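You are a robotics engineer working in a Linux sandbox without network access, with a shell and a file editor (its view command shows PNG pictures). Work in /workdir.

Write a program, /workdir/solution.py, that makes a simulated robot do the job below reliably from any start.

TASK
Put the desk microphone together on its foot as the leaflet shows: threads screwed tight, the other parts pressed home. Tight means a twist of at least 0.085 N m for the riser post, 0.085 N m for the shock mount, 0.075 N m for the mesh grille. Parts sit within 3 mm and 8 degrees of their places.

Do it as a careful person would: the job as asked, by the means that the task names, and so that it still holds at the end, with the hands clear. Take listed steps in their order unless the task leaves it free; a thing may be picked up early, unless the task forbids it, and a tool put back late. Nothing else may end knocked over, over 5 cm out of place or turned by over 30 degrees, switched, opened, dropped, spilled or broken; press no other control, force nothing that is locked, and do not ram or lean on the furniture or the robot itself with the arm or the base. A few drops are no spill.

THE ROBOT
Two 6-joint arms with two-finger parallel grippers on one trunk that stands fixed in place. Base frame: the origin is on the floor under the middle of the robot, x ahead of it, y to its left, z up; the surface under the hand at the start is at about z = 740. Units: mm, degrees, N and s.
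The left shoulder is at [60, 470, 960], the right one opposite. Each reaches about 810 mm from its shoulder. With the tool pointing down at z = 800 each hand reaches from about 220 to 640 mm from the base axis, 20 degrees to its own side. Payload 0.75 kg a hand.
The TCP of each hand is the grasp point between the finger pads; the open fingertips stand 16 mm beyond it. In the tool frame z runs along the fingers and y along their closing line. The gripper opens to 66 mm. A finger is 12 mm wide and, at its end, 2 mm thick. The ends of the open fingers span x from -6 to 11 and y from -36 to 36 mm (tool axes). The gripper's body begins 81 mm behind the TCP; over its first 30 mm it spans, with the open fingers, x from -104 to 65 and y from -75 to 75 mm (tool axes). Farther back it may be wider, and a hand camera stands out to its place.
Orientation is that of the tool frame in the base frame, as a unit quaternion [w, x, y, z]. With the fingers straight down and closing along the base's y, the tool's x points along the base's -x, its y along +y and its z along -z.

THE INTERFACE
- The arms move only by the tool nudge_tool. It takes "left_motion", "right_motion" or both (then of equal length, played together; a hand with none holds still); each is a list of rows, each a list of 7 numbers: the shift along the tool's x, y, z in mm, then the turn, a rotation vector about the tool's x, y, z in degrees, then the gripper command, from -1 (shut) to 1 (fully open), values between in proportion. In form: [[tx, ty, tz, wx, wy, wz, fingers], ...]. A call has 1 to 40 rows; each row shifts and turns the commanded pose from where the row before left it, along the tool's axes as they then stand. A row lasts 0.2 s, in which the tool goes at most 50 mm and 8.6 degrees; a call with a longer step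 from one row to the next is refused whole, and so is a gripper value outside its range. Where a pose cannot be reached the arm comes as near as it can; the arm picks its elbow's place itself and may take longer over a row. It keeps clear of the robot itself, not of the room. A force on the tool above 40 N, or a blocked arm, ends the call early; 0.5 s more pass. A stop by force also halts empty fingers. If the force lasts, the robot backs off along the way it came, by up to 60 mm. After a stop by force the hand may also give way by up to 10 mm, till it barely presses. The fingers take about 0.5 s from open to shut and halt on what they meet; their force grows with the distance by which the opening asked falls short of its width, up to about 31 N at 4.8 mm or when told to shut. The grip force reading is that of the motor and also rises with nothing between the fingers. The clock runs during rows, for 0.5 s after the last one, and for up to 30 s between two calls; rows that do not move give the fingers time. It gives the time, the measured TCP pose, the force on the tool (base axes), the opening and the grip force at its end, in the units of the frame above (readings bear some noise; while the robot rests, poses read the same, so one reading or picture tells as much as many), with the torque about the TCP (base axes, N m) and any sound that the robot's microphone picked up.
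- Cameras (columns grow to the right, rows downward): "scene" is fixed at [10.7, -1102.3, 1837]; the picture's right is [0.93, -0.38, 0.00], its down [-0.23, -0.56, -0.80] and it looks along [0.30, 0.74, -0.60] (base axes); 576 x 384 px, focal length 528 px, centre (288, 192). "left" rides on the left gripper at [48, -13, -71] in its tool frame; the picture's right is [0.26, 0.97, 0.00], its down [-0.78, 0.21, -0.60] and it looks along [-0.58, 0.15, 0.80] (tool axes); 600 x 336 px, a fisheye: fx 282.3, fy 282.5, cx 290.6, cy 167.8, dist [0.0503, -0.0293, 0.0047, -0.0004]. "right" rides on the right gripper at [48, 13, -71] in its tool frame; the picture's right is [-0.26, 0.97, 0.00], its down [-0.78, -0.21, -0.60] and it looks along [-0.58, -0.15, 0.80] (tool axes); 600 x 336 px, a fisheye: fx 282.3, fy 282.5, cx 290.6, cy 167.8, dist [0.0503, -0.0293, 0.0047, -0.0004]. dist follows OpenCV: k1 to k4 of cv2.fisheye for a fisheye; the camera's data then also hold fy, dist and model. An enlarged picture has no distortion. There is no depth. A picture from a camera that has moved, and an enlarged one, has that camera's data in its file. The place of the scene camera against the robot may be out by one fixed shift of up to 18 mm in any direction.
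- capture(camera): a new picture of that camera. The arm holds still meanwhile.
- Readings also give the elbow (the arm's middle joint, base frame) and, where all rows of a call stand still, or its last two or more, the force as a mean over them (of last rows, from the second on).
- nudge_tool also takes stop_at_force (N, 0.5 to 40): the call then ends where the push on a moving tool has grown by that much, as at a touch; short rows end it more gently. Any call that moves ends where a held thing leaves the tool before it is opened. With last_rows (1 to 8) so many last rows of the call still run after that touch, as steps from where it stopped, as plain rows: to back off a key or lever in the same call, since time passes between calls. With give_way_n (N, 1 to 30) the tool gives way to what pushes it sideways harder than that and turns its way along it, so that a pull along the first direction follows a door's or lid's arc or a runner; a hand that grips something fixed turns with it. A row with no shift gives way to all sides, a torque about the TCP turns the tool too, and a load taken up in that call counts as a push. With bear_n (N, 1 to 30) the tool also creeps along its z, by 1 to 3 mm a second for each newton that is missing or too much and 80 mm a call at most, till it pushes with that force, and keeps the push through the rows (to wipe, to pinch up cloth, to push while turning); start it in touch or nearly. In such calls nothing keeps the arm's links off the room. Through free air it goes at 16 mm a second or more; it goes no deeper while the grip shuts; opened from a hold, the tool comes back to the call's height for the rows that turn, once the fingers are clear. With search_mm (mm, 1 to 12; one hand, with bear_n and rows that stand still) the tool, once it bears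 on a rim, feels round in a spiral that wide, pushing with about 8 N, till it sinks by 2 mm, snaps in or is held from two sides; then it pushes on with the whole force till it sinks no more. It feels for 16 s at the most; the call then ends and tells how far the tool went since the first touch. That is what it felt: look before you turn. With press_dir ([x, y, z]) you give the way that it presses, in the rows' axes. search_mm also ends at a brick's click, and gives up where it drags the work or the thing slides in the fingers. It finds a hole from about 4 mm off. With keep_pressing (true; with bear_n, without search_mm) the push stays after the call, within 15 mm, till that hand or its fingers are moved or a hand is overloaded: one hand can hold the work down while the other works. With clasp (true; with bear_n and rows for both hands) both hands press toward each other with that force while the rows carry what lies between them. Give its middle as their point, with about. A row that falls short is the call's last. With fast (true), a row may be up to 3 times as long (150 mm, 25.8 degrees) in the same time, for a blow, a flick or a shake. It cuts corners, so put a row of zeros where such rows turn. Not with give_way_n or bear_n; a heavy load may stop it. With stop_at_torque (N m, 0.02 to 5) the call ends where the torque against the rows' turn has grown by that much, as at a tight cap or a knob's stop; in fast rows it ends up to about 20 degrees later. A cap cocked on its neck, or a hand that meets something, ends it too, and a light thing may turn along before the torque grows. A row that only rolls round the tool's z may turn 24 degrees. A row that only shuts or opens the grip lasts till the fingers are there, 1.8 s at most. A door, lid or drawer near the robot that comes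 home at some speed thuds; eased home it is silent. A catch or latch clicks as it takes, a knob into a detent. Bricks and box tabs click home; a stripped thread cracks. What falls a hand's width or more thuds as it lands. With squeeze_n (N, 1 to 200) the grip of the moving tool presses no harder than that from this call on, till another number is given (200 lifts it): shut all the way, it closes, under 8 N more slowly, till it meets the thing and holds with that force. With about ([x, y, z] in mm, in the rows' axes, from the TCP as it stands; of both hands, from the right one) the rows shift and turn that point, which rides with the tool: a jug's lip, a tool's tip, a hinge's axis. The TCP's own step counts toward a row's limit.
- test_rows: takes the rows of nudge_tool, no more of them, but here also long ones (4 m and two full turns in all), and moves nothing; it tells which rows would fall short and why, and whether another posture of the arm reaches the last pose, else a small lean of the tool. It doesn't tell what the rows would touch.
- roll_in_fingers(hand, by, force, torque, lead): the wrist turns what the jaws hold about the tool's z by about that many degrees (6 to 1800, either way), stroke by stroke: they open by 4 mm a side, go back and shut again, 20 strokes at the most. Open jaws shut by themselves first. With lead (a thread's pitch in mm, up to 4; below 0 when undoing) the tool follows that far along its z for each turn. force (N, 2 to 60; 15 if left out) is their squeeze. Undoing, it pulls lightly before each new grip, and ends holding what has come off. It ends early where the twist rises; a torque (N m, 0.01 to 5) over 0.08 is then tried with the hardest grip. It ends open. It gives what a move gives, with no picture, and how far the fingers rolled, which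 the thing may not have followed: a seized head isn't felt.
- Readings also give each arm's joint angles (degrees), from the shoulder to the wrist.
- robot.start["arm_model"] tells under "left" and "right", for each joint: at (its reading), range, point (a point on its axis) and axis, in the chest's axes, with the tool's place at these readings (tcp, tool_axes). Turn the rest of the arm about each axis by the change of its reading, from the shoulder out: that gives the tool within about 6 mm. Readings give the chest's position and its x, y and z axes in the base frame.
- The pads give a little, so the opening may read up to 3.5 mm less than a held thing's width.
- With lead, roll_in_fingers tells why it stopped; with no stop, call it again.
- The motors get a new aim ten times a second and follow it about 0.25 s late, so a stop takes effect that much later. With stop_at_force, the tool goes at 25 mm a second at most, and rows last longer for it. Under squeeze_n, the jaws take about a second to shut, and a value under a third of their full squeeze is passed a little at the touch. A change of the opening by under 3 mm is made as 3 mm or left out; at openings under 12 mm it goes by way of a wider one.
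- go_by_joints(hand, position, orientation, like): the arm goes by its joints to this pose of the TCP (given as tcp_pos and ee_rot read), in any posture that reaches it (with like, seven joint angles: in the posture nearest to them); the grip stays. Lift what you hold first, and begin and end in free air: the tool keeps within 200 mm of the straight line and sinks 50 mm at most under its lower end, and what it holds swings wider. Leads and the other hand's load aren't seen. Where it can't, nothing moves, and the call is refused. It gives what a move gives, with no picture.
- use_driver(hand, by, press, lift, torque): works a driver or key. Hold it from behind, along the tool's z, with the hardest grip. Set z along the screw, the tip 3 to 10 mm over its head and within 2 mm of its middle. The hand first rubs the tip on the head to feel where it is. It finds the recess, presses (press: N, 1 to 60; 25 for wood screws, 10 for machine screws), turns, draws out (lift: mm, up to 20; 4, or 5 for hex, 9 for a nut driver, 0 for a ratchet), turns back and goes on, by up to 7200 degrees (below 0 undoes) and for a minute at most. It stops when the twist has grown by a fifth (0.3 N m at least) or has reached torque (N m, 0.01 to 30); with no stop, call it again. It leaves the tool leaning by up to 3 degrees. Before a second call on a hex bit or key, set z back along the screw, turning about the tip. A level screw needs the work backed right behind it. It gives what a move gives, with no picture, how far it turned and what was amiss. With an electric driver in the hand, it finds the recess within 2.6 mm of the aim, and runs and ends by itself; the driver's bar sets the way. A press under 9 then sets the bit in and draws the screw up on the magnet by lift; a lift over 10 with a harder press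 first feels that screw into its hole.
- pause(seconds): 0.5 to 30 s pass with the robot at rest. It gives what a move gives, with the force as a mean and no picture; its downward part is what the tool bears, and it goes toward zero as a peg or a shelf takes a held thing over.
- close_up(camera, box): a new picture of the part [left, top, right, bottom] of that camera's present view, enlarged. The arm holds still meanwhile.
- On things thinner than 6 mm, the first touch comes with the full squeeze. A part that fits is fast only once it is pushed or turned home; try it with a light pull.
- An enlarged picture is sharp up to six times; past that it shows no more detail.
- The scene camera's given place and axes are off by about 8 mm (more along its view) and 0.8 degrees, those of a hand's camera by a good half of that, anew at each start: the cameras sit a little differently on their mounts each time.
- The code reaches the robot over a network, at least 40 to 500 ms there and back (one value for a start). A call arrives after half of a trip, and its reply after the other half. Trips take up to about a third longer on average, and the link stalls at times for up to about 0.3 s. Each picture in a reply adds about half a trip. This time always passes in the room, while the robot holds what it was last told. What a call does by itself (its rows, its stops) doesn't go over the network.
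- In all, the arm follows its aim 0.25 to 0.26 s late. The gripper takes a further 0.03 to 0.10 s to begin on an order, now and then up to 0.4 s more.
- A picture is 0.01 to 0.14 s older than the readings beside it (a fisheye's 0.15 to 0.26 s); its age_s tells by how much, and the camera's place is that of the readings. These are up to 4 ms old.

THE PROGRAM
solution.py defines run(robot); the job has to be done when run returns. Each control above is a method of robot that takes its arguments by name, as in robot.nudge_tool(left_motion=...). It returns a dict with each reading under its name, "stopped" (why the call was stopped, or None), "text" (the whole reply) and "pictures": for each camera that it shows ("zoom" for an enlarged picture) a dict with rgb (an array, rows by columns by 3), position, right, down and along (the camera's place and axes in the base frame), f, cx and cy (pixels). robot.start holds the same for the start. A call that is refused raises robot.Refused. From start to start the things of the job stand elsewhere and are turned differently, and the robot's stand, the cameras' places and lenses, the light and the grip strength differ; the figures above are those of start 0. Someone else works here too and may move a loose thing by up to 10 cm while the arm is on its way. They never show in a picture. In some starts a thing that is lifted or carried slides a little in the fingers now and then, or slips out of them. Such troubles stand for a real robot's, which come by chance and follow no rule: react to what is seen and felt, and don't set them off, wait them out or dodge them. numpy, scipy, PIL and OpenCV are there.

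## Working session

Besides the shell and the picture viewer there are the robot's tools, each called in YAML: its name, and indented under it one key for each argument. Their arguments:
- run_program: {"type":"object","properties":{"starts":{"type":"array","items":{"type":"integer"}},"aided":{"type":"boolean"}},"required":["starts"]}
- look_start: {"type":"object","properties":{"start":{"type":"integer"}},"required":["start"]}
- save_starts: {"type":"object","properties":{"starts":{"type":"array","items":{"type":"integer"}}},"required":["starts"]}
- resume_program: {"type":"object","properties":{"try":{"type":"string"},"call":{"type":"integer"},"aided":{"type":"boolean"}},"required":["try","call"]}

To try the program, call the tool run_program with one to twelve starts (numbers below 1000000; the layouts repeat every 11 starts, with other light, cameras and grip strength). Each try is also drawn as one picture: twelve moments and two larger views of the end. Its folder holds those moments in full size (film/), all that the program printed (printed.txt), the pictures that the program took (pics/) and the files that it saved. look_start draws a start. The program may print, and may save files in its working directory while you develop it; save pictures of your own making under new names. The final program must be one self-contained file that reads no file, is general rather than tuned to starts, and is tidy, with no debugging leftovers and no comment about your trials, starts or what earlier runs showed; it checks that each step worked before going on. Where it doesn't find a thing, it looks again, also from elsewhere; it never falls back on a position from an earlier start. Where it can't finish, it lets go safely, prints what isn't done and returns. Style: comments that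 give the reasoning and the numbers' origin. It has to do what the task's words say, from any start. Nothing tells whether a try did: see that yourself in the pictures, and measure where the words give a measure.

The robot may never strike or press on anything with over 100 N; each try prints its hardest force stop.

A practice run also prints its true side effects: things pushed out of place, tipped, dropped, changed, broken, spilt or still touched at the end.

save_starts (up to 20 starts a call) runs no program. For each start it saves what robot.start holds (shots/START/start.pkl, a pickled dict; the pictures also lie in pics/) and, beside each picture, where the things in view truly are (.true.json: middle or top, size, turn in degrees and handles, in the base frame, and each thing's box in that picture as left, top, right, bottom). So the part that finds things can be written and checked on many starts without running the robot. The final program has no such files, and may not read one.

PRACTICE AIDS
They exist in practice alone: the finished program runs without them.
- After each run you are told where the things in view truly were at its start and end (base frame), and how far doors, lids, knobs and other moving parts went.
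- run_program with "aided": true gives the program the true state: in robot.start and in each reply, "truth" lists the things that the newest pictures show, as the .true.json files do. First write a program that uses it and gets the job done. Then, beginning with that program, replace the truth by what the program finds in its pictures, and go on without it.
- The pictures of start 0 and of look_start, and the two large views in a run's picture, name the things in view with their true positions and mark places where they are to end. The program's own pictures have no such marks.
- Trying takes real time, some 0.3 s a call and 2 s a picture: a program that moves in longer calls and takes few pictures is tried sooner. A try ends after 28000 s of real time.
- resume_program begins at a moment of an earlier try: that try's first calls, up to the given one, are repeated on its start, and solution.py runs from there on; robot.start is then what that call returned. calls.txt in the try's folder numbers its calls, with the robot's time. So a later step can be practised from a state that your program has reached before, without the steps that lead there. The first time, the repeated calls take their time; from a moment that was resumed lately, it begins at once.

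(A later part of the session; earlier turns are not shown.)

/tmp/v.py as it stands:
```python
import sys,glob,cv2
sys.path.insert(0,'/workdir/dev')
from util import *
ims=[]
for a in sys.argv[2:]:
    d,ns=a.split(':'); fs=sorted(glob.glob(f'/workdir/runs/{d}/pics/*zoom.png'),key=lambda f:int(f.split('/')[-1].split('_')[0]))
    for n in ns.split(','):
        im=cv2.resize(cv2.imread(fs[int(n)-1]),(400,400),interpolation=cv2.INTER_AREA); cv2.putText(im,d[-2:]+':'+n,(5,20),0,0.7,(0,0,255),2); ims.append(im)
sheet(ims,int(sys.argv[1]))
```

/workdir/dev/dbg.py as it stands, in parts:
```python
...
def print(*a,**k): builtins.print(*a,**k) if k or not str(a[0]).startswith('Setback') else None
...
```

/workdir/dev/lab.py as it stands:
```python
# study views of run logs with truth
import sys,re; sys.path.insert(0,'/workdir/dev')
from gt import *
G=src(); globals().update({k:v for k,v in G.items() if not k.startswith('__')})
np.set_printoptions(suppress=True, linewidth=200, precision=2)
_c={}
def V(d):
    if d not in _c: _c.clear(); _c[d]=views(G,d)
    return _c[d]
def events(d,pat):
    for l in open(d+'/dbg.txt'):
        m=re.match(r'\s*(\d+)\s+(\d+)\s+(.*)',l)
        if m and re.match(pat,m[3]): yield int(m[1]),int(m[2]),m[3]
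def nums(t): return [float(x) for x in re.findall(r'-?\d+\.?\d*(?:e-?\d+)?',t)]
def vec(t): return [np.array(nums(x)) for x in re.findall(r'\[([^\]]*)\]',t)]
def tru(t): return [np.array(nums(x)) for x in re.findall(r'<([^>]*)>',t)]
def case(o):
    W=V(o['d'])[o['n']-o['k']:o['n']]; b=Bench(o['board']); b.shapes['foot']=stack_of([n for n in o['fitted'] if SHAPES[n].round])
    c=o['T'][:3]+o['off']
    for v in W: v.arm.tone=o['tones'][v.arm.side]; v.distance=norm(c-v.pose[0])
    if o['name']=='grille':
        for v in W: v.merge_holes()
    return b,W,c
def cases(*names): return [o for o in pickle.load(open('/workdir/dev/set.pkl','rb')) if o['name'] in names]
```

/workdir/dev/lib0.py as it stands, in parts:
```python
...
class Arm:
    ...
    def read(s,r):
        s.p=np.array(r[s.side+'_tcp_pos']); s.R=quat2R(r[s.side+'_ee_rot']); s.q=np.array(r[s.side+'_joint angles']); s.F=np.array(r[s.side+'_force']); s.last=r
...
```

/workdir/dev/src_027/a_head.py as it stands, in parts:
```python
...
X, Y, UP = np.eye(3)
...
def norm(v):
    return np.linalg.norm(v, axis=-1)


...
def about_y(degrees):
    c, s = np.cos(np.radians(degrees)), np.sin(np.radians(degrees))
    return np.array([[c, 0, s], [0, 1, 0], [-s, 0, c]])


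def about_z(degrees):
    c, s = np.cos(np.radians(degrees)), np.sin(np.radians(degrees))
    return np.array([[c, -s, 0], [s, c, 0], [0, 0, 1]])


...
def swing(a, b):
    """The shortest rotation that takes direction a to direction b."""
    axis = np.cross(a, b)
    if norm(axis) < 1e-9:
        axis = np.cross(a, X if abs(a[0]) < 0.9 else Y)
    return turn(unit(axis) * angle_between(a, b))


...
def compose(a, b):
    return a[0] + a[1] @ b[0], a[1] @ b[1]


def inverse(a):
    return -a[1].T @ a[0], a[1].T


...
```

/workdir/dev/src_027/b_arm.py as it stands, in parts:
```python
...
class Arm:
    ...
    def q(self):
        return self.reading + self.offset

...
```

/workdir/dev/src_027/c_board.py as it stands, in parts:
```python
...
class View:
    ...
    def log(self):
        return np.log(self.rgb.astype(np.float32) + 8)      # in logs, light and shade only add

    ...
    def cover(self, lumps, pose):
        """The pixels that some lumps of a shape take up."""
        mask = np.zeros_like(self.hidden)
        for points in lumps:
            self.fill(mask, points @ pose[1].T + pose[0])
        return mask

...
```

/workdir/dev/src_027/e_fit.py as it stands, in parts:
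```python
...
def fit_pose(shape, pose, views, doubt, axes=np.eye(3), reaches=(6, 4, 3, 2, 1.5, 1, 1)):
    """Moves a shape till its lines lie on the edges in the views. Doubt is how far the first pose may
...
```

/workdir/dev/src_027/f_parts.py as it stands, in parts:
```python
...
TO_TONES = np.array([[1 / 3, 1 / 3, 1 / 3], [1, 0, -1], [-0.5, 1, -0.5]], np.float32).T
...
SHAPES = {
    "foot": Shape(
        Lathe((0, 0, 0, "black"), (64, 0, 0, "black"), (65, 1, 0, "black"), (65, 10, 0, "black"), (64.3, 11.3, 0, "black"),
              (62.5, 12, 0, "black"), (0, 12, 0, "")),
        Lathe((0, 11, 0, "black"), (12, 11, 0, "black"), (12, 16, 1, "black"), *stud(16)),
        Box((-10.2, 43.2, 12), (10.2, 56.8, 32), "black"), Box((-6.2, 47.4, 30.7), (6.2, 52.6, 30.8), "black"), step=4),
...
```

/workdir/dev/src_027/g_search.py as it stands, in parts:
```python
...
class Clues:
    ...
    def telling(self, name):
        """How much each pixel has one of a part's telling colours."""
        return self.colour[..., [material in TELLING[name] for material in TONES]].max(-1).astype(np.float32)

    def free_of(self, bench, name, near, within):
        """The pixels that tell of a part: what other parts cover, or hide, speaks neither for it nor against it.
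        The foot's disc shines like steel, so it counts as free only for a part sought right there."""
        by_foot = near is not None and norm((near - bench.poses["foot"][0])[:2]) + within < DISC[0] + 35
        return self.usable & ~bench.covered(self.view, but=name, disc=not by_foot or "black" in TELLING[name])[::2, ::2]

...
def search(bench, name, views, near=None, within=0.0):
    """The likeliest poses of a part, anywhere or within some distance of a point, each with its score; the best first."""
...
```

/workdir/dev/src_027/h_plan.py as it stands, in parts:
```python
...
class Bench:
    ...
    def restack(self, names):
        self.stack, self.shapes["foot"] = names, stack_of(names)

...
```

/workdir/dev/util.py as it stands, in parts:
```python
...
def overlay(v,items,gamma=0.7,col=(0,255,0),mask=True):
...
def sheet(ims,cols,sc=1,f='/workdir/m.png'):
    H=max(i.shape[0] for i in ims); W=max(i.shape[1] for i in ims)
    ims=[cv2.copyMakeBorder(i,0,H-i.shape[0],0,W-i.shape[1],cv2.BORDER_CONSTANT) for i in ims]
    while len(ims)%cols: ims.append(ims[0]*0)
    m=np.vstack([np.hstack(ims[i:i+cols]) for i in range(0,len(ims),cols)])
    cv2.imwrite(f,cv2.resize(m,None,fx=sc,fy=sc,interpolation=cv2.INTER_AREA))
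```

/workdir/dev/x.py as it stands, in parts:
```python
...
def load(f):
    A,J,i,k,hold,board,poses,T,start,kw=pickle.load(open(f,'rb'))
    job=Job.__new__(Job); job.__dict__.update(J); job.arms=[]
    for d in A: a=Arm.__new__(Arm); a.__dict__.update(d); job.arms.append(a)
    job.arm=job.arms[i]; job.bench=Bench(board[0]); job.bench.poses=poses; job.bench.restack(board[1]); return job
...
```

```bash
cd /workdir; cat dev/g8.py; grep -n "def views" -A25 dev/util.py; grep -n "def overlay" -A14 dev/util.py; cat dev/g1.py | head -30
```

```text
exec(open('/workdir/dev/g4.py').read().split("if __name__")[0])
H=pickle.load(open('/tmp/gh.pkl','rb'))
shape=SHAPES['grille']; point=25*UP
def lih(view,tool,middle,axis):
    R=swing(UP,axis); 
    def fit(x,z,swung):
        axes=about_y(swung)@R
        guess=compose(tool,(middle+[x,0,z]-axes@point,axes))
        pose,support=fit_pose(shape,guess,[view],(3,0.7,3,1.5,7,1.5),tool[1],(4,3,2,1.5,1,1))
        return support+0.03*(x==z==swung==0),compose(inverse(tool),pose)
    fits=[fit(*s) for s in [(0,0,0),(5,0,0),(-5,0,0),(0,6,0),(0,-6,0),(0,0,12),(0,0,-12)]]
    if max(s for s,_ in fits)<0.45: fits+=[fit(*s) for s in itertools.product((-7,0,7),(-7,3,12),(-26,-12,0,12,26))]
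    return max(fits,key=lambda i:i[0]),fits[0][0]
if __name__=='__main__':
  ims=[]
  for i,(d,n,tool,vs,D) in enumerate(H):
    v=mk(D); v.blur=(None,None); v.merge_holes(); v.hidden=v.hidden*0
    (s,h),s0=lih(v,tool,vs[2],unit(vs[3]))
    a=angle_between(h[1][:,2],vs[3]); a0=angle_between(vs[1],vs[3])
    print(i,d[-10:],n,'%.2f %.2f'%(s,s0),'swing %.0f old %.0f'%(a,a0),h[0]+h[1]@point-vs[2],vs[0]-vs[2],flush=True)
27:def views(G,d):
28-    """View objects of a run, with the dev notes"""
29-    V=pickle.load(open(d+'/views.pkl','rb')); fs=sorted(glob.glob(d+'/pics/*zoom.png'),key=lambda f:int(f.split('/')[-1].split('_')[0])); out=[]
30-    class A: pass
31-    for v in V:
32-        if v['n'] is None: continue
33-        a=None
34-        if v['side']: a=A(); a.side=v['side']; a.mount=v['cal'][2]; a.reading=v['reading']; a.width=v['opening']
35-        w=G['View'](loadpic(fs[v['n']]),v['pose'],a); w.note=v; w.file=fs[v['n']]
36-        out.append(w)
37-    return out
38-def rectify(v,o,ax,ay,xr,yr,s=4,step=10):
39-    x,y=np.meshgrid(np.arange(xr[0],xr[1],1/s),np.arange(yr[0],yr[1],1/s))
40-    px=v.project(o+x[...,None]*ax+y[...,None]*ay).astype(np.float32)
41-    im=cv2.remap(np.ascontiguousarray(v.rgb[...,::-1]),px,None,cv2.INTER_LINEAR)
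42-    im=(255*(im/255.)**0.6).astype(np.uint8); g=im.copy()
43-    for a in range(-(-xr[0]//step)*step,xr[1],step):
44-        u=int((a-xr[0])*s); cv2.line(g,(u,0),(u,g.shape[0]),(0,0,255) if a==0 else (255,200,0),1)
45-    for a in range(-(-yr[0]//step)*step,yr[1],step):
46-        u=int((a-yr[0])*s); cv2.line(g,(0,u),(g.shape[1],u),(0,0,255) if a==0 else (255,200,0),1)
47-    im=cv2.addWeighted(im,0.65,g,0.35,0)
48-    for a in range(-(-xr[0]//(2*step))*2*step,xr[1],2*step): cv2.putText(im,str(a),(int((a-xr[0])*s),10),0,0.4,(0,0,0))
49-    for a in range(-(-yr[0]//(2*step))*2*step,yr[1],2*step): cv2.putText(im,str(a),(0,int((a-yr[0])*s)),0,0.4,(0,0,0))
50-    return im
51-
52-def overlay(v,items,gamma=0.7,col=(0,255,0),mask=True):
52:def overlay(v,items,gamma=0.7,col=(0,255,0),mask=True):
53-    im=(255*(v.rgb[...,::-1]/255.)**gamma).astype(np.uint8).copy()
54-    if mask:
55-        c,_=cv2.findContours(v.hidden,cv2.RETR_LIST,cv2.CHAIN_APPROX_SIMPLE); cv2.drawContours(im,c,-1,(255,0,255),1)
56-    for shape,pose in items:
57-        pts,_=shape.outline((v.pose[0]-pose[0])@pose[1])
58-        for u in v.project(pts@pose[1].T+pose[0]):
59-            if abs(u).max()<5000: cv2.circle(im,(int(u[0]*8),int(u[1]*8)),10,col,-1,cv2.LINE_AA,3)
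60-    return im
61-def sheet(ims,cols,sc=1,f='/workdir/m.png'):
62-    H=max(i.shape[0] for i in ims); W=max(i.shape[1] for i in ims)
63-    ims=[cv2.copyMakeBorder(i,0,H-i.shape[0],0,W-i.shape[1],cv2.BORDER_CONSTANT) for i in ims]
64-    while len(ims)%cols: ims.append(ims[0]*0)
65-    m=np.vstack([np.hstack(ims[i:i+cols]) for i in range(0,len(ims),cols)])
66-    cv2.imwrite(f,cv2.resize(m,None,fx=sc,fy=sc,interpolation=cv2.INTER_AREA))
exec(open('/workdir/dev/lab.py').read())
ims=[]
for s,ns in ((22,(110,111,112)),(23,(119,120,126)),(24,(141,142,143))):
    d=f'runs/025_start{s}'; W=V(d)
    ev=[e for e in events(d,'study grille') if e[1]>ns[0]][0]
    p,z=vec(ev[2])[:2]; P=p,frame(z,Y)
    for n in ns:
        v=W[n]; v.distance=norm(p+25*UP-v.pose[0]); v.merge_holes()
        pose,sup=fit_pose(SHAPES['grille'],P,[v],(3,3,2,2,2,2))
        im=overlay(v,[(SHAPES['grille'],pose)],gamma=0.8); c=v.project(p+25*UP).astype(int); h=int(45*v.f/v.distance)
        def crop(im):
            im=cv2.copyMakeBorder(im,h,h,h,h,0); return cv2.resize(im[c[1]:c[1]+2*h,c[0]:c[0]+2*h],(300,300),interpolation=cv2.INTER_AREA)
        a=crop(im); cv2.putText(a,'%.2f'%sup,(5,15),0,0.5,(0,0,255)); ims+= [a,crop(np.ascontiguousarray(v.plain[...,::-1]))]
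sheet(ims,6)
```

```bash
cd /workdir; cat > dev/h1.py <<'E'
exec(open('/workdir/dev/lab.py').read())
d='runs/027_start50'; W=V(d); v=W[40]; shape=SHAPES['riser']; point=27*UP
tool=compose(v.pose,inverse(v.arm.mount)); R=swing(UP,-UP); middle=np.array([1.89,0,2.99]); v.distance=90
def fit(x,z,swung):
    axes=about_y(swung)@R
    guess=compose(tool,(middle+[x,0,z]-axes@point,axes))
    pose,support=fit_pose(shape,guess,[v],(3,0.7,3,1.5,7,1.5),tool[1],(4,3,2,1.5,1,1))
    h=compose(inverse(tool),pose); return support,h[0]+h[1]@point,h[1][:,2],pose,(x,z,swung)
F=sorted([fit(*s) for s in list(itertools.product((-7,0,7),(-7,3,12),(-26,-12,0,12,26)))+[(0,15,0),(0,18,0)]],key=lambda f:-f[0])
for f in F[:8]+[f for f in F if f[4][0]==f[4][2]==0]: print('%.2f'%f[0],f[1],f[2],f[4])
sheet([cv2.resize(overlay(v,[(shape,f[3])]),(600,600),interpolation=cv2.INTER_AREA) for f in (F[0],fit(0,15,0))],2)
E
python3 dev/h1.py
```

```text
0.62 [ 2.22  0.83 19.04] [-0.01  0.   -1.  ] (0, 15, 0)
0.60 [ 1.57  0.59 20.46] [-0.02 -0.   -1.  ] (0, 18, 0)
0.53 [-3.93  0.26 14.  ] [ 0.43  0.02 -0.9 ] (-7, 12, -26)
0.51 [0.54 0.35 6.45] [ 0.46  0.01 -0.89] (0, 3, -26)
0.50 [ 1.82  0.38 15.64] [ 0.11  0.03 -0.99] (0, 12, -12)
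0.48 [ 1.75  0.42 15.22] [ 0.1   0.03 -0.99] (0, 12, 0)
0.42 [ 7.22 -0.05 -4.61] [ 0.48  0.   -0.88] (7, -7, -26)
0.41 [ 3.87 -0.43 -4.18] [ 0.41  0.   -0.91] (0, -7, -26)
0.62 [ 2.22  0.83 19.04] [-0.01  0.   -1.  ] (0, 15, 0)
0.60 [ 1.57  0.59 20.46] [-0.02 -0.   -1.  ] (0, 18, 0)
0.48 [ 1.75  0.42 15.22] [ 0.1   0.03 -0.99] (0, 12, 0)
0.33 [2.68 0.47 7.64] [ 0.04 -0.01 -1.  ] (0, 3, 0)
0.20 [ 0.44  0.14 -4.43] [-0.01  0.   -1.  ] (0, -7, 0)
```

View /workdir/m.png

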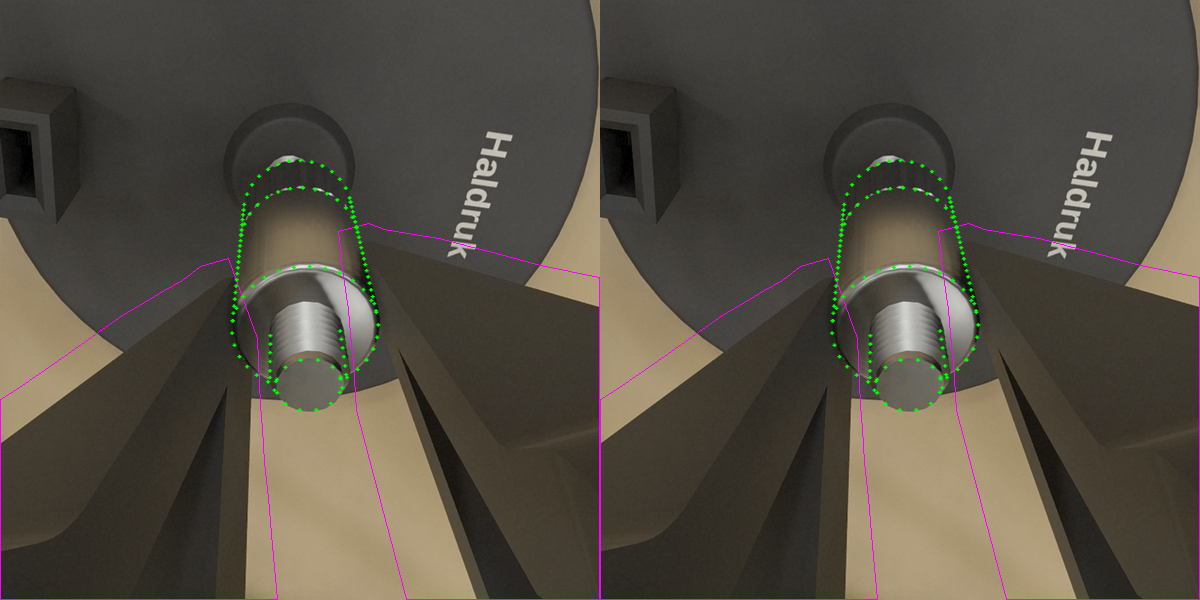

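```bash
cd /workdir; grep -n -B8 -A6 "TROUBLE" runs/027_start54/dbg.txt | cut -c1-190 | head -40; echo; grep -n -B6 -A4 "TROUBLE the riser" runs/027_start55/dbg.txt | cut -c1-190;  sed -n '/STATE begin_filter/,$p' runs/027_start55/dbg.txt | cut -c1-190 | grep -v -e confirm -e STATE| head -50
```

```text
17-  89  31   slid 46 [-6.18  4.   -2.11] [ 0.9   0.32 -0.21 -0.25 -0.   -1.97] [  0.4 -10.9   2.8] 21.3
18-  96  33 study foot 1.12 0.58 [310.36  -0.83 739.96] [ 0.01 -0.01  1.  ] -59 <311 0 756 y31 t0>
19-  96  33 STATE begin_riser 96
20- 101  35 study riser 0.7 0.43 [511.64 141.05 757.4 ] [-0.93 -0.36  0.  ] 104 <489 131 758 y111 t90>
21- 101  35 take riser left [ 48.46  46.78  80.14 -35.76  47.31 -86.52] 0.8 [ 0.  0. 27.]
22- 103  36   confirm riser 0.33 [-0.81  1.13 -1.14] [-0.93 -0.36  0.  ]
23- 106  36   at [ 0.06 -0.99  0.09] [-6.   6.6  3.7]
24- 107  36   width 18.8
25: 108  36 TROUBLE the left arm was stopped: stopped in row 8 (left hand): the held thing left the tool; the commanded pose is now the measured one
26- 116  38 study foot 1.12 0.6 [310.37  -0.8  740.06] [ 0.01 -0.    1.  ] -59 <311 0 756 y31 t0>
27- 116  38 STATE begin_riser 116
28- 121  40 study riser 0.74 0.43 [514.46 139.69 757.17] [-0.95 -0.31  0.01] -66 <492 131 758 y108 t90>
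29- 121  40 take riser left [ 50.09  48.48  77.91 -40.28  51.66 -88.02] 1.2 [ 0.  0. 27.]
30- 123  41   confirm riser 0.34 [-0.39  1.63 -1.16] [-0.95 -0.3   0.01]
31- 125  41   at [-1.38  0.92 -0.99] [-2.9  3.4  3.4]
32- 126  41   width 18.9
33: 127  41 TROUBLE the left arm was stopped: stopped in row 9 (left hand): the held thing left the tool; the commanded pose is now the measured one
34- 135  43 study foot 1.12 0.6 [309.81  -0.62 740.08] [ 0.01 -0.    1.  ] -59 <311 0 756 y31 t0>
35- 135  43 STATE begin_riser 135
36- 140  45 study riser 0.69 0.45 [516.85 139.02 757.52] [-0.96 -0.3  -0.01] 109 <493 130 758 y107 t90>
37- 140  45 take riser left [ 48.09  46.78  80.35 -36.57  46.05 -90.27] 1.1 [ 0.  0. 27.]
38- 142  46   confirm riser 0.32 [-0.83  1.42 -1.05] [-0.96 -0.29 -0.01]
39- 147  46   at [ 0.48 -1.86 -0.06] [-6.7  6.7  3.4]
40- 148  46   width 18.8
41- 152  47   in hand riser [0.61, 0.34, 0.19, 0.62, 0.21, 0.46, 0.62, 0.62] [ 0.46 -0.16 17.27] [-0.9   0.01 -0.43] was [2.08 0.   9.68] [-0.88 -0.   -0.47] 18.8
42: 152  47 TROUBLE the riser can't be brought to its place as it is held
43- 155  48   in hand riser [0.66, 0.34, 0.35, 0.46, 0.6, 0.6, 0.63, 0.66] [ 0.31 -0.13 17.6 ] [-0.91  0.01 -0.42] was [ 0.46 -0.16 17.27] [-0.9   0.01 -0.43] 18.8
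44- 157  49   in hand riser [0.63, 0.26, 0.27, 0.45, 0.58, 0.53, 0.61, 0.63] [ 0.24 -0.13 17.8 ] [-0.9   0.01 -0.43] was [ 0.31 -0.13 17.6 ] [-0.91  0.01 -0.42] 18.8
45- 161  49 put riser [43.91 48.98 74.53 -0.53 81.24 -1.61] [-1.84 -0.17  0.89] [ 0.5 -0.3  2.8]
46- 188  61 found foot 0.96 [308.91   0.15 746.12] [0.02 0.   1.  ] <311 0 756 y31 t0>
47- 188  61 found foam 1.06 [ 488.86 -252.19  774.61] [ 0.   -0.02  1.  ] <487 -254 778 y-111 t0>
48- 188  61 found filter 1.06 [ 646.99 -173.13  763.64] [-0.01 -1.    0.01] <645 -147 765 y-1 t90>

17-  91  31   slid 47 [-2.22 -2.47  0.14] [ 0.31  0.29 -0.6   0.01  0.27  1.19] [ 8.1 -2.8 -4.8] 14.0
18-  98  33 study foot 1.2 0.65 [301.79   3.22 739.95] [ 0.   -0.01  1.  ] -54 <299 1 756 y35 t0>
19-  98  33 STATE begin_riser 98
20- 103  35 study riser 0.58 0.48 [ 403.72 -114.57  750.65] [0.99 0.01 0.17] -174 <427 -117 755 y122 t76>
21- 103  35 take riser right [40.86 52.36 63.96  7.5  71.11 37.01] 0.2 [ 0.  0. 27.]
22- 105  36   confirm riser 0.12 [-3.02  0.32 -0.09] [0.98 0.01 0.17]
23: 105  36 TROUBLE the riser is not where it was
24- 111  38 study foot 1.09 0.67 [301.91   2.51 740.24] [ 0.   -0.01  1.  ] -54 <299 1 756 y35 t0>
25- 111  38 STATE begin_riser 111
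26- 116  40 study riser 0.4 0.25 [ 447.   -115.18  762.02] [ 0.04  0.99 -0.09] 22 <347 -125 750 y94 t90>
27- 122  43   searched riser 160 0.72 [ 345.15 -122.41  748.64] <347 -125 750 y94 t90>
 678 150 study filter 1.14 0.66 [645.12  53.71 764.42] [ 0. -1.  0.] 146 <643 -48 765 y0 t90>
 678 150 take filter right [ 37.9   67.77  42.58 -13.39  26.46 -50.19] 6.1 [  0.   0. 100.]
 686 151   at [-1.74 -0.05 -4.62] [-14.1 -12.6   3.4]
 687 151   width 5.7
 690 152   in hand filter [0.84, 0.45, 0.45, 0.84, 0.45, 0.08, 0.44, 0.84] [ 5.03  0.09 13.2 ] [ 0.93 -0.   -0.37] was [ 3.43  0.   10.01] [ 0.94  0.   -0.35] 5.7
 694 152 put filter [ 40.23  53.65  74.55 -25.    91.16  85.5 ] [-0.56 -0.2  -0.09] [-6.2 -5.6  3.1]
 700 154 study filter 1.24 0.68 [ 483.95 -350.68  747.67] [-0.73  0.68 -0.01] 122 <409 -287 746 y-133 t91>
 700 154 take filter right [ 32.47  32.98 110.71 -41.76  37.64 -70.67] 0.6 [ 0.  0. 38.]
 704 155   at [-0.2   0.75  0.09] [-6.  -3.4  4.3]
 705 155   width 14.8
 708 156   in hand filter [0.58, 0.71, 0.33, 0.73, 0.3, 0.44, 0.65, 0.73] [ 5.16  0.46 12.66] [-0.94 -0.   -0.35] was [ 2.35  0.   11.54] [-0.91  0.   -0.41] 14.8
 717 159   hover 20.7 [-0.26 -0.59 -1.12] [  36.14   48.84   87.82   75.74   75.02 -135.28]
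 718 159   down [ 0.26  1.36 15.4 ] F [ -8.8 -12.9  13.8] Tz 0.22 w 14.8 <323 -38 870 y-145 t3> <292 3 756 y33 t0>
 719 160   in hand filter [0.71, 0.44, 0.4, 0.68, 0.66, 0.65, 0.67, 0.71] [ 4.96  0.41 13.35] [-0.93 -0.   -0.36] was [ 5.16  0.46 12.66] [-0.94 -0.   -0.35] 14.8
 719 160   sunk? [-0.64  4.44 16.8 ] F [ -8.8 -12.9  13.8] Tz 0.22 w 14.8 <323 -38 870 y-145 t3> <292 3 756 y33 t0>
 721 160   searched [-8.61 10.71 -3.45] F [-2.8 -1.6 -0.3] Tz -0.03 w 14.8 <315 -30 851 y-145 t3> <292 3 756 y34 t0>
 722 161   in hand filter [0.55, 0.29, 0.42, 0.45, 0.44, 0.46, 0.42, 0.55] [ 4.73  0.26 13.68] [-0.93 -0.   -0.37] was [ 4.96  0.41 13.35] [-0.93 -0.   -0.36] 14.8
 722 161   sunk? [-9.46 13.44 -2.04] F [-2.8 -1.6 -0.3] Tz -0.03 w 14.8 <315 -30 851 y-145 t3> <292 3 756 y34 t0>
 725 162   in hand filter [0.75, 0.39, 0.43, 0.69, 0.71, 0.64, 0.66, 0.75] [ 5.32  0.69 11.38] [-0.94 -0.01 -0.35] was [ 4.73  0.26 13.68] [-0.93 -0.   -0.37] 14.8
 742 165   hover 20.7 [-0.5  -1.01 -1.98] [  36.27   48.86   88.01   76.36   74.96 -135.3 ]
 743 165   down [ 1.69  2.   22.46] F [-11.3 -11.7  24.3] Tz 0.32 w 14.8 <324 -37 870 y-145 t3> <292 3 756 y34 t0>
 744 166   in hand filter [0.43, 0.66, 0.31, 0.42, 0.39, 0.35, 0.34, 0.66] [11.42  0.74 14.18] [-0.92 -0.01 -0.38] was [ 5.32  0.69 11.38] [-0.94 -0.01 -0.35] 14.8
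 744 166   sunk? [ 0.22  5.59 17.22] F [-11.3 -11.7  24.3] Tz 0.32 w 14.8 <324 -36 870 y-145 t3> <292 3 756 y34 t0>
 746 166   searched [  7.56  -9.77 -17.79] F [-1.8 -1.1 -1.5] Tz 0.01 w 14.8 <324 -42 837 y-144 t8> <293 3 756 y34 t0>
 747 167   in hand filter [0.7, 0.34, 0.51, 0.7, 0.64, 0.78, 0.58, 0.78] [10.92  0.76 11.39] [-0.99 -0.01 -0.15] was [11.42  0.74 14.18] [-0.92 -0.01 -0.38] 14.8
 747 167   sunk? [ 13.8  -16.79 -14.27] F [-1.8 -1.1 -1.5] Tz 0.01 w 14.8 <324 -42 837 y-144 t8> <293 3 756 y34 t0>
 750 168   in hand filter [0.78, 0.43, 0.51, 0.69, 0.76, 0.58, 0.63, 0.78] [11.2   0.96 10.02] [-0.99 -0.01 -0.17] was [10.92  0.76 11.39] [-0.99 -0.01 -0.15] 14.8
 763 171   hover 20.7 [-0.14  0.56  0.51] [  35.04   53.74   86.59   83.55   83.18 -140.39]
 764 171   down [ 2.4   1.07 15.36] F [-10.2  -9.7  11.9] Tz 0.24 w 14.8 <323 -35 870 y-145 t2> <293 3 756 y34 t0>
 765 172   in hand filter [0.79, 0.43, 0.53, 0.69, 0.69, 0.58, 0.65, 0.79] [10.93  0.83 10.92] [-0.98 -0.01 -0.18] was [11.2   0.96 10.02] [-0.99 -0.01 -0.17] 14.8
 765 172   sunk? [ 1.37  4.54 16.91] F [-10.2  -9.7  11.9] Tz 0.24 w 14.8 <323 -35 870 y-145 t2> <293 3 756 y34 t0>
 767 172   searched [ 5.23  2.71 14.32] F [-1.4 -0.5 -0.7] Tz -0.04 w 14.8 <319 -31 869 y-146 t8> <293 3 756 y34 t0>
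 768 173   in hand filter [0.63, 0.33, 0.63, 0.41, 0.58, 0.67, 0.48, 0.67] [10.34  0.89  9.05] [-1.   -0.01  0.05] was [10.93  0.83 10.92] [-0.98 -0.01 -0.18] 14.8
 768 173   sunk? [10.76 -4.23 17.25] F [-1.4 -0.5 -0.7] Tz -0.04 w 14.8 <319 -31 869 y-146 t8> <293 3 756 y34 t0>
 769 173 TROUBLE the filter doesn't go on
 772 174   in hand filter [0.71, 0.43, 0.58, 0.52, 0.68, 0.45, 0.6, 0.71] [9.71 0.67 9.78] [-1.   -0.    0.01] was [10.34  0.89  9.05] [-1.   -0.01  0.05] 14.8
 774 175   in hand filter [0.69, 0.44, 0.44, 0.67, 0.62, 0.43, 0.57, 0.69] [ 9.93  0.51 10.84] [-1.   -0.    0.05] was [9.71 0.67 9.78] [-1.   -0.    0.01] 14.8
 778 175 put filter [ 19.89  33.71 103.36  -0.73  40.05   5.15] [-1.08 -1.19 -0.28] [-4.4 -1.9  7. ]
 785 177 study foot 1.1 0.71 [295.29   4.66 740.14] [0. 0. 1.] -56 <293 3 756 y34 t0>
 790 179 study filter 1.19 0.68 [ 418.46 -338.23  747.99] [ 0.97  0.26 -0.02] 7 <509 -316 746 y105 t91>
 790 179 take filter right [19.01 49.48 75.58  1.81 79.9   3.16] 0.2 [ 0.  0. 38.]
 795 180   at [ 0.26  0.12 -0.47] [3.1 0.1 2.8]
 796 180   width 14.8
 799 181   in hand filter [0.74, 0.39, 0.41, 0.68, 0.7, 0.6, 0.64, 0.74] [ 2.6   0.77 11.36] [-0.91 -0.01 -0.41] was [ 2.39  0.   11.92] [-0.91 -0.   -0.41] 14.8
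 813 184   hover 20.7 [-0.42  0.34  0.75] [  36.7    46.54   91.09   75.57   70.29 -135.02]
 814 184   down [ 1.14 -1.42 13.69] F [-5.7 -7.3 10.5] Tz 0.18 w 14.8 <321 -38 868 y-147 t0> <293 3 756 y34 t0>
 815 185   in hand filter [0.77, 0.38, 0.46, 0.74, 0.65, 0.67, 0.69, 0.77] [ 2.07  0.54 12.88] [-0.91 -0.   -0.41] was [ 2.6   0.77 11.36] [-0.91 -0.01 -0.41] 14.8
 815 185   sunk? [ 0.25  2.74 15.03] F [-5.7 -7.3 10.5] Tz 0.18 w 14.8 <321 -38 868 y-147 t0> <293 3 756 y34 t0>
 817 185   searched [-0.09  0.38 -0.18] F [-0.3 -0.5 -0.8] Tz 0.02 w 14.8 <321 -38 854 y-148 t0> <293 3 756 y34 t0>
 818 186   in hand filter [0.54, 0.41, 0.31, 0.35, 0.48, 0.47, 0.46, 0.54] [ 2.07  0.56 12.41] [-0.91 -0.01 -0.41] was [ 2.07  0.54 12.88] [-0.91 -0.   -0.41] 14.8
```

```bash
cd /workdir; cat > /tmp/w5.py <<'E'
exec(open('/workdir/dev/lab.py').read())
for d in sorted(glob.glob('runs/02[67]_start*')):
    T=open(d+'/dbg.txt').read().split('\n'); on=False; out=[]
    for j,l in enumerate(T):
        if 'hover_filter' in l: on=True; q=vec(T[j-1])[1]
        if on and re.search(r'  (down|searched) \[',l):
            t=tru(l); f=t[1]; R=about_z(f[3]+180); 
            seat=f[:3]+R@[0,50,0]; e=(t[0][:3]-seat)@R
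            out.append('%s %.0f,%.0f z%d dy%d t%d'%(l.split()[2][:4],e[0],e[1],t[0][2],(t[0][3]-f[3])%360-180,t[0][4]))
    if out: print(d[5:],q.round()[[0,3,4,5]],' | '.join(out))
E
python3 /tmp/w5.py
```

```text
026_start35 [  39.   98.   57. -145.] down -0,-1 z868 dy-2 t1 | sear -1,-0 z855 dy-1 t1
026_start36 [  37.   84.   64. -139.] down -1,-0 z868 dy0 t0 | sear 1,3 z855 dy0 t1
026_start37 [  36.   78.   70. -135.] down 1,-2 z870 dy-1 t1 | sear -0,1 z854 dy0 t0
026_start38 [  41.   81.   54. -132.] down -1,-12 z862 dy1 t9
026_start39 [  36.   79.   68. -137.] down -4,-1 z869 dy-1 t0 | sear 1,0 z855 dy0 t1
026_start40 [  39.   62.   72. -125.] down -3,-13 z868 dy6 t9 | sear 1,-11 z863 dy5 t7
026_start41 [  37.   77.   72. -134.] down -3,-1 z868 dy0 t1 | sear 0,3 z855 dy0 t2
026_start42 [  35.   72.   74. -134.] down 0,-0 z862 dy0 t0
026_start43 [38. 72. 61. 52.] down -1,-4 z869 dy-1 t1 | sear -3,-6 z858 dy-1 t4
027_start44 [  37.   83.   64. -138.] down -1,1 z860 dy-1 t0
027_start45 [  40.   82.   58. -135.] down -0,-0 z866 dy0 t1 | sear -0,1 z854 dy-1 t0
027_start47 [  40.   94.   58. -143.] down -1,1 z866 dy1 t0 | sear -0,0 z854 dy0 t0
027_start49 [  38.   83.   64. -138.] down -0,0 z861 dy1 t0
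027_start51 [  37.   76.   72. -134.] down -1,-2 z866 dy1 t1 | sear -1,0 z854 dy1 t0
027_start52 [  36.   79.   68. -136.] down -1,1 z868 dy0 t1 | sear 2,6 z855 dy0 t4
027_start53 [  38.   70.   62. -130.] down -2,-13 z866 dy-2 t9 | sear -2,-12 z859 dy-1 t9
027_start54 [39. 77. 57. 49.] down 0,-0 z867 dy1 t1 | sear -0,1 z854 dy0 t0
027_start55 [  37.   76.   70. -135.] down -4,1 z870 dy2 t3 | sear -1,-10 z851 dy1 t3 | down -4,1 z870 dy1 t3 | sear -1,5 z837 dy2 t8 | down -4,-2 z870 dy1 t2 | sear -3,-7 z869 dy0 t8 | down -0,-0 z868 dy-1 t0 | sear -0,-0 z854 dy-2 t0
```

```bash
cd /workdir; python3 /tmp/v.py 4 027_start50:48,49,54,55,56,57,58,59,60,61,62,82
```

```text
(no output)
```

View /workdir/m.png

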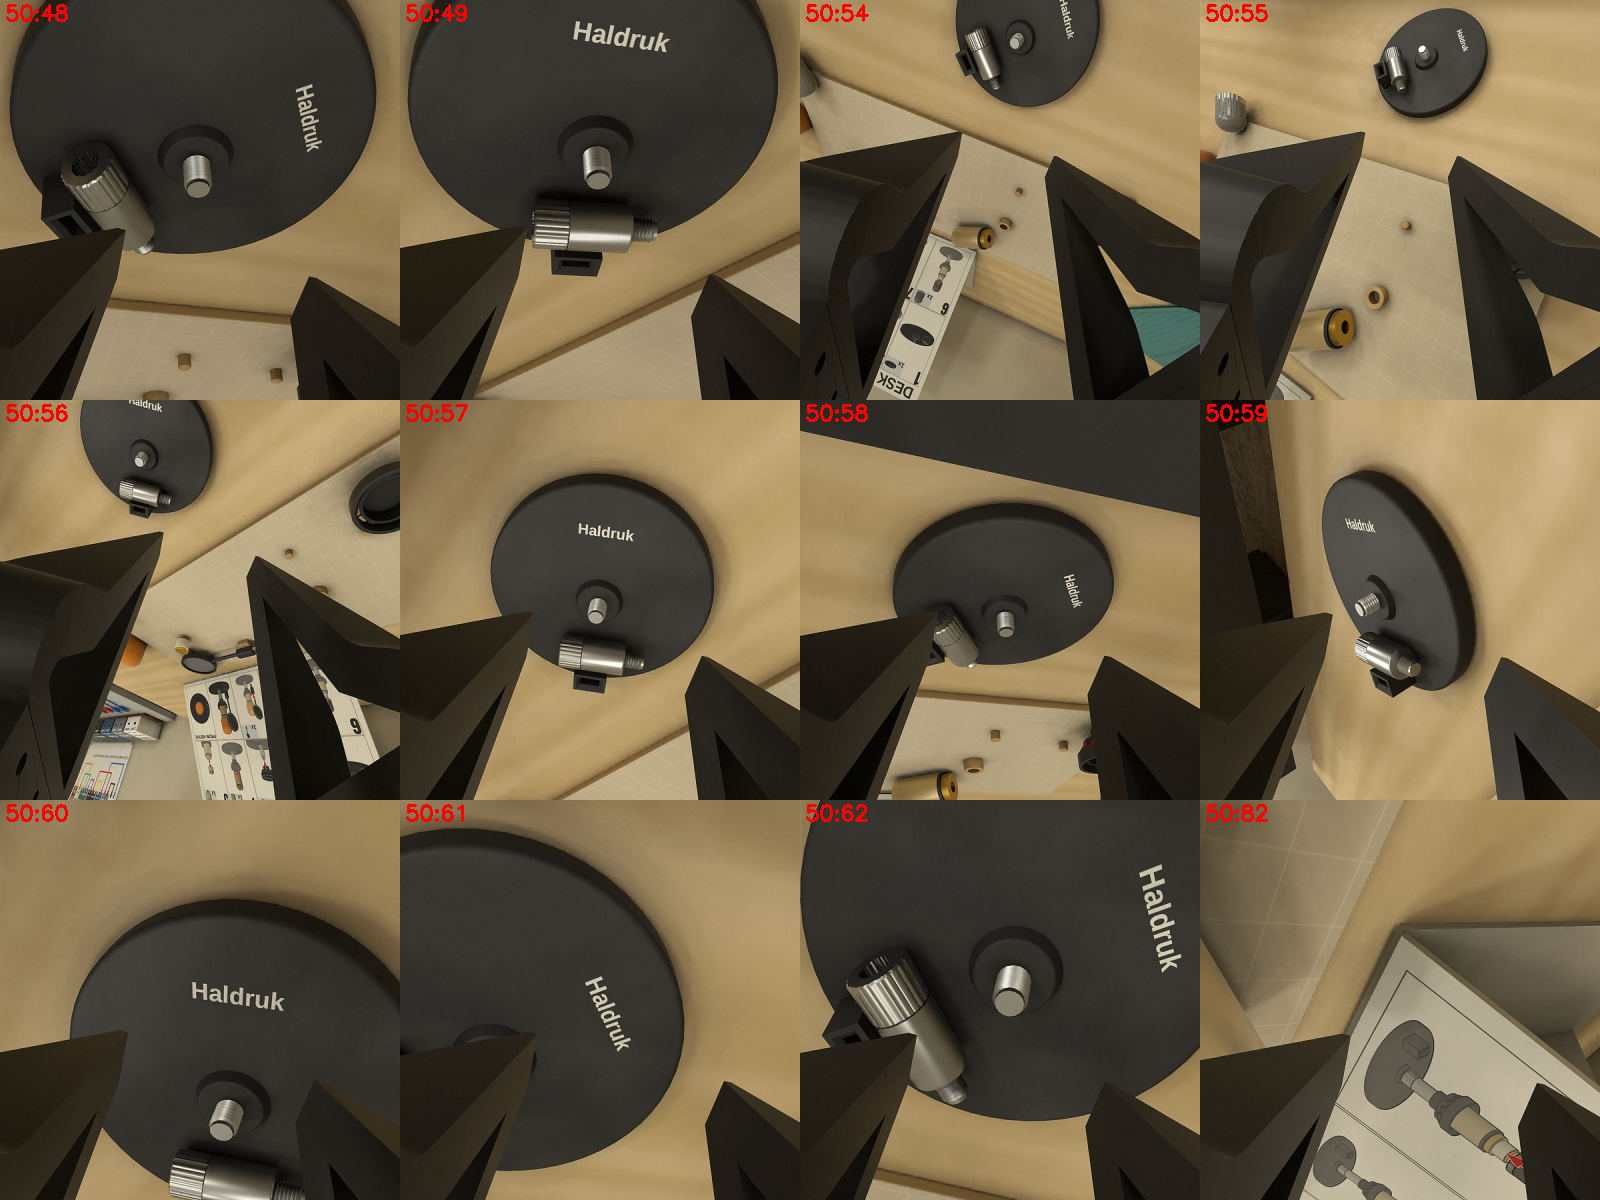

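```bash
cd /workdir; cat > dev/d1.py <<'E'
exec(open('/workdir/dev/x.py').read().split("if __name__")[0])
d='runs/027_start50'; j=load(d+'/state_165_begin_riser.pkl'); b=j.bench; b.restack([]); W=V(d)
b.poses['foot']=np.array([316.81,11.61,739.46]),b.poses['foot'][1]; b.poses['riser']=np.array([397.,12,740]),np.eye(3)
tone={a.side:a.tone for a in j.arms}; foot=b.poses['foot'][0]
def prep(ns,at):
    for n in ns: v=W[n-1]; v.arm.tone=tone[v.arm.side]; v.distance=norm(at-v.pose[0])
    return [W[n-1] for n in ns]
if __name__=='__main__':
  ims=[]
  for ns,near,within in ((57,58,59),foot,75),((54,55,56),np.array([397.,12,760]),160):
    U=prep(ns,near)
    for v in U:
        c=v.clues; f=c.free_of(b,'riser',near,within); t=c.telling('riser')
        ims.append(cv2.resize(np.dstack([t*255,t*255*f,np.where(f,t*255,120)]).astype(np.uint8),(400,400)))
        m=v.cover(b.shapes['foot'].lumps[:1],b.poses['foot'])>0
        print(np.percentile((v.log@TO_TONES-v.arm.tone)[m&(v.hidden==0)],[5,25,50,75,95],axis=0).T)
    for P,s in search(b,'riser',U,near,within): print('%.2f'%s,P[0]+P[1]@SHAPES['riser'].middle,P[1][:,2])
  sheet(ims,3)
E
python3 dev/d1.py; grep -n "def cover" -A16 src/c_board.py; grep -n "lumps" src/d_shapes.py
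```

```text
[[-1.48 -0.91 -0.81 -0.76 -0.28]
 [-0.25 -0.23 -0.22 -0.2   0.01]
 [-0.06 -0.05 -0.04 -0.03 -0.  ]]
[[-1.5  -1.05 -0.96 -0.89 -0.52]
 [-0.25 -0.22 -0.21 -0.18  0.  ]
 [-0.06 -0.05 -0.04 -0.03  0.01]]
[[-1.62 -1.17 -0.62 -0.53 -0.47]
 [-0.25 -0.24 -0.23 -0.13  0.11]
 [-0.05 -0.04 -0.04 -0.02  0.03]]
0.64 [288.62  44.89 761.54] [ 0.66 -0.73  0.16]
0.63 [301.47  55.75 760.66] [ 0.67 -0.74  0.06]
0.63 [311.41  45.54 765.24] [-0.96  0.24  0.17]
0.62 [286.64  38.06 759.98] [ 0.05 -1.    0.03]
0.61 [326.16  10.56 762.92] [-0.68 -0.73 -0.13]
0.60 [288.88  34.16 762.2 ] [-0.08  0.99  0.12]
0.60 [318.09   9.66 765.81] [0.63 0.7  0.34]
0.58 [300.05  23.36 762.98] [-0.94  0.29 -0.15]
[[-1.47 -0.96 -0.89 -0.83 -0.2 ]
 [-0.25 -0.23 -0.21 -0.2  -0.06]
 [-0.06 -0.05 -0.04 -0.03 -0.  ]]
[[-1.58 -0.76 -0.68 -0.64 -0.27]
 [-0.26 -0.24 -0.23 -0.21  0.05]
 [-0.06 -0.05 -0.04 -0.03  0.01]]
[[-1.5  -0.89 -0.8  -0.7  -0.1 ]
 [-0.25 -0.23 -0.22 -0.2  -0.04]
 [-0.06 -0.05 -0.04 -0.03 -0.  ]]
0.25 [443.9  -71.9  764.06] [-0.22  0.91  0.35]
0.25 [445.72 -80.62 759.97] [-0.02 -0.99 -0.12]
0.25 [448.76 -83.01 757.24] [-0.05 -1.   -0.05]
0.23 [446.15 -63.27 761.12] [ 0.12 -0.94 -0.33]
0.23 [447.07 -99.99 757.75] [-0.09 -0.99 -0.1 ]
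0.23 [448.49 -98.71 758.06] [-0.03 -1.   -0.07]
0.22 [443.57 -90.57 764.1 ] [-0.24  0.89  0.39]
0.21 [447.67 -53.91 757.77] [-0.19 -0.98  0.1 ]
53:    def cover(self, lumps, pose):
54-        """The pixels that some lumps of a shape take up."""
55-        mask = np.zeros_like(self.hidden)
56-        for points in lumps:
57-            self.fill(mask, points @ pose[1].T + pose[0])
58-        return mask
59-
60-    def rays(self, pixels):
61-        """Directions of pixels in the camera's axes."""
62-        return np.concatenate([(pixels - self.centre) / self.f, np.ones(pixels.shape[:-1] + (1,))], -1)
63-
64-    def shows(self, pixels, border=2):
65-        return np.all((pixels >= border) & (pixels <= self.size - 1 - border), -1)
66-
67-    def free(self, pixels):
68-        return self.shows(pixels, 4) & (self.sample(self.hidden, pixels) == 0)
69-
120:        self.lumps = [np.vstack([patch[0] for patch in piece.surface(step)]) for piece in pieces]      # nearly convex
```

View /workdir/m.png

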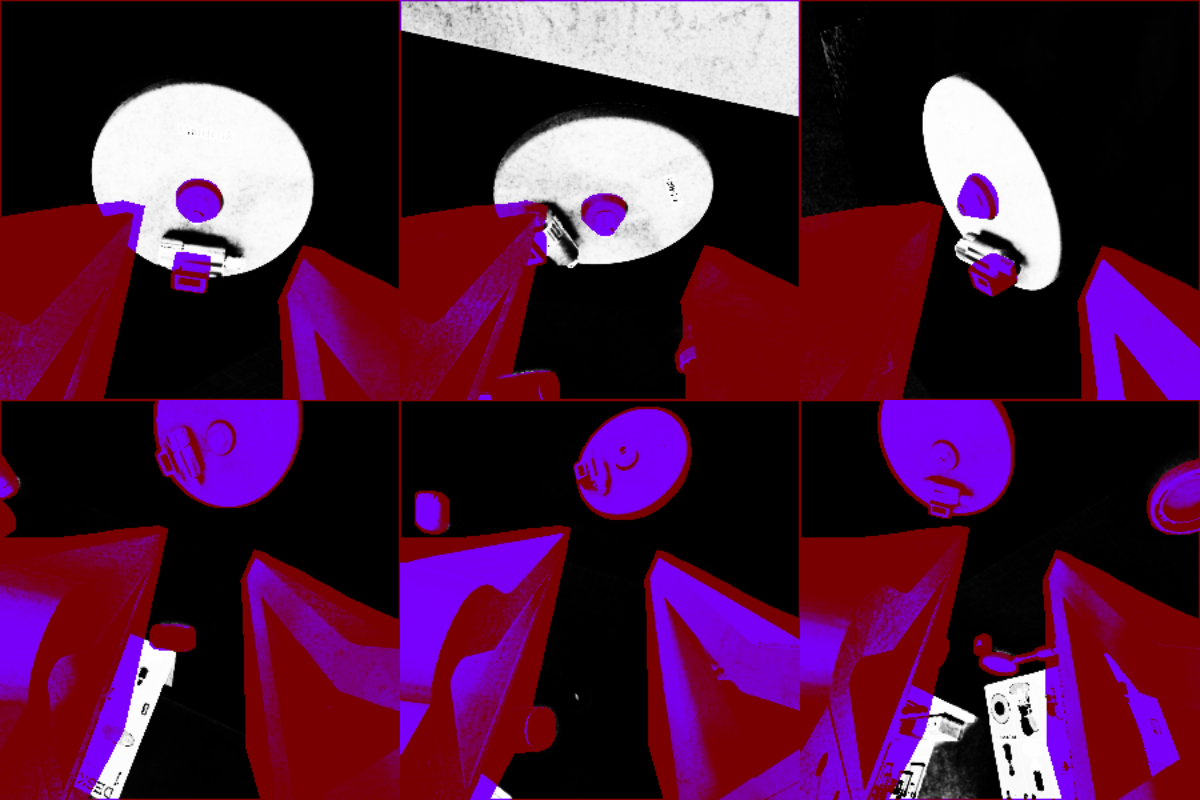

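```bash
cd /workdir; grep -n "BOARD_HALF =\|BOARD_Z =" src/*.py; for s in 46 48; do grep -n "board" runs/027_start$s/dbg.txt | cut -c1-60; sed -n '/take body/,$p' runs/027_start$s/dbg.txt | grep -v -e STATE -e "study foot" -e found | cut -c1-170 | head -16; done; python3 - <<'E'
import pickle
for s in (46,48):
    L=pickle.load(open(f'/workdir/runs/027_start{s}/log.pkl','rb')); T={}
    for n,kw,r in L:
        for t in r.get('truth') or []: T[t['name']]=t
    for k in T:
        if 'leaflet' in k or 'board' in k or 'body' in k: print(s,{a:b for a,b in T[k].items() if a in('name','centre','yaw','tilt','size')})
E
```

```text
src/c_board.py:7:BOARD_HALF = np.array([125.0, 250.0])
src/c_board.py:8:BOARD_Z = TABLE_Z + 8
3:  52  16 board [566.13  70.42 748.  ] [(array([-1.42, -0.3
 348  78 take body left [ 31.91  66.93  40.49   1.43  34.05 -64.62] 4.9 [ 0.  0. 35.]
 350  79   confirm body 0.72 [ 0.04 -0.46 -0.71] [ 0.01 -1.    0.01]
 352  79   at [-0.15  1.3  -0.89] [-18.5  13.3   3.9]
 353  79   width 36.9
 354  79 TROUBLE the left arm was stopped: stopped in row 9 (left hand): the held thing left the tool; the commanded pose is now the measured one
 365  83 study body 0.27 0.13 [676.34  95.15 818.02] [-0.44  0.13 -0.89] -109 <744 91 759 y173 t90>
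 407 102 study body 0.24 0.1 [647.23  96.33 820.57] [ 0.2   0.05 -0.98] -76 <744 91 759 y173 t90>
 473 133 study body 0.37 0.27 [ 442.36 -210.04  756.2 ] [0.81 0.52 0.28] -140 <744 91 759 y173 t90>
 514 152 study body 0.34 0.27 [ 431.63 -205.39  763.44] [0.91 0.42 0.04] -146 <744 91 759 y173 t90>
 555 171 study body 0.35 0.24 [ 438.37 -206.96  759.32] [0.86 0.47 0.21] 146 <744 91 759 y173 t90>
 588 186 END robot 1322 s, real 2390 s, cpu 185 s
3:  52  16 board [559.21 -28.18 748.  ] [(array([-0.25, -0.2
 338  80 take body left [ 25.11  67.54  45.75  46.7   28.53 -66.63] 1.8 [ 0.  0. 45.]
 340  81   confirm body 0.62 [ 0.55 -1.22 -0.21] [ 0.56 -0.83 -0.  ]
 343  81   at [-0.29  0.54 -0.45] [-15.1   6.6   5.7]
 344  81   width 36.9
 346  81 TROUBLE the left arm was stopped: stopped in row 4 (left hand): the held thing left the tool; the commanded pose is now the measured one
 357  85 study body 0.27 0.12 [650.28 110.23 774.47] [ 0.98 -0.1  -0.2 ] -22 <713 114 759 y12 t90>
 363  88   searched body 160 0.67 [704.52 115.21 760.08] <713 114 759 y12 t90>
 367  90 study body 0.7 0.7 [697.89 150.45 759.55] [ 0.23 -0.97 -0.01] -1 <713 114 759 y12 t90>
 367  90 TROUBLE there is no way to take the body
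 376  94 study body 0.76 0.69 [698.79 150.08 758.82] [ 0.23 -0.97 -0.01] -164 <713 114 759 y12 t90>
 376  94 TROUBLE there is no way to take the body
 411 110 study body 0.77 0.71 [698.41 150.15 758.88] [ 0.23 -0.97 -0.01] -161 <713 114 759 y12 t90>
 411 110 TROUBLE there is no way to take the body
 420 114 study body 0.55 0.22 [688.38 161.09 771.47] [ 0.15 -0.97 -0.18] -130 <713 114 759 y12 t90>
 426 117   searched body 160 0.69 [704.11 115.97 761.25] <713 114 759 y12 t90>
 430 119 study body 0.67 0.69 [697.69 150.59 760.28] [ 0.24 -0.97 -0.02] -19 <713 114 759 y12 t90>
46 {'name': 'microphone body', 'centre': [744.0, 91.0, 759.0], 'size': [38.0, 38.0, 70.0], 'yaw': 173.0, 'tilt': 90}
46 {'name': 'beige project board', 'centre': [565.0, 70.0, 750.0], 'size': [500.0, 250.0, 21.0], 'yaw': -90.0, 'tilt': 0}
46 {'name': 'microphone leaflet', 'centre': [845.0, 2.0, 873.0], 'size': [420.0, 193.0, 265.0], 'yaw': -98.0, 'tilt': 0}
48 {'name': 'microphone body', 'centre': [713.0, 114.0, 759.0], 'size': [38.0, 38.0, 70.0], 'yaw': 12.0, 'tilt': 90}
48 {'name': 'beige project board', 'centre': [565.0, -30.0, 750.0], 'size': [500.0, 250.0, 21.0], 'yaw': -90.0, 'tilt': 0}
48 {'name': 'microphone leaflet', 'centre': [830.0, 31.0, 873.0], 'size': [420.0, 193.0, 265.0], 'yaw': -89.0, 'tilt': 0}
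```

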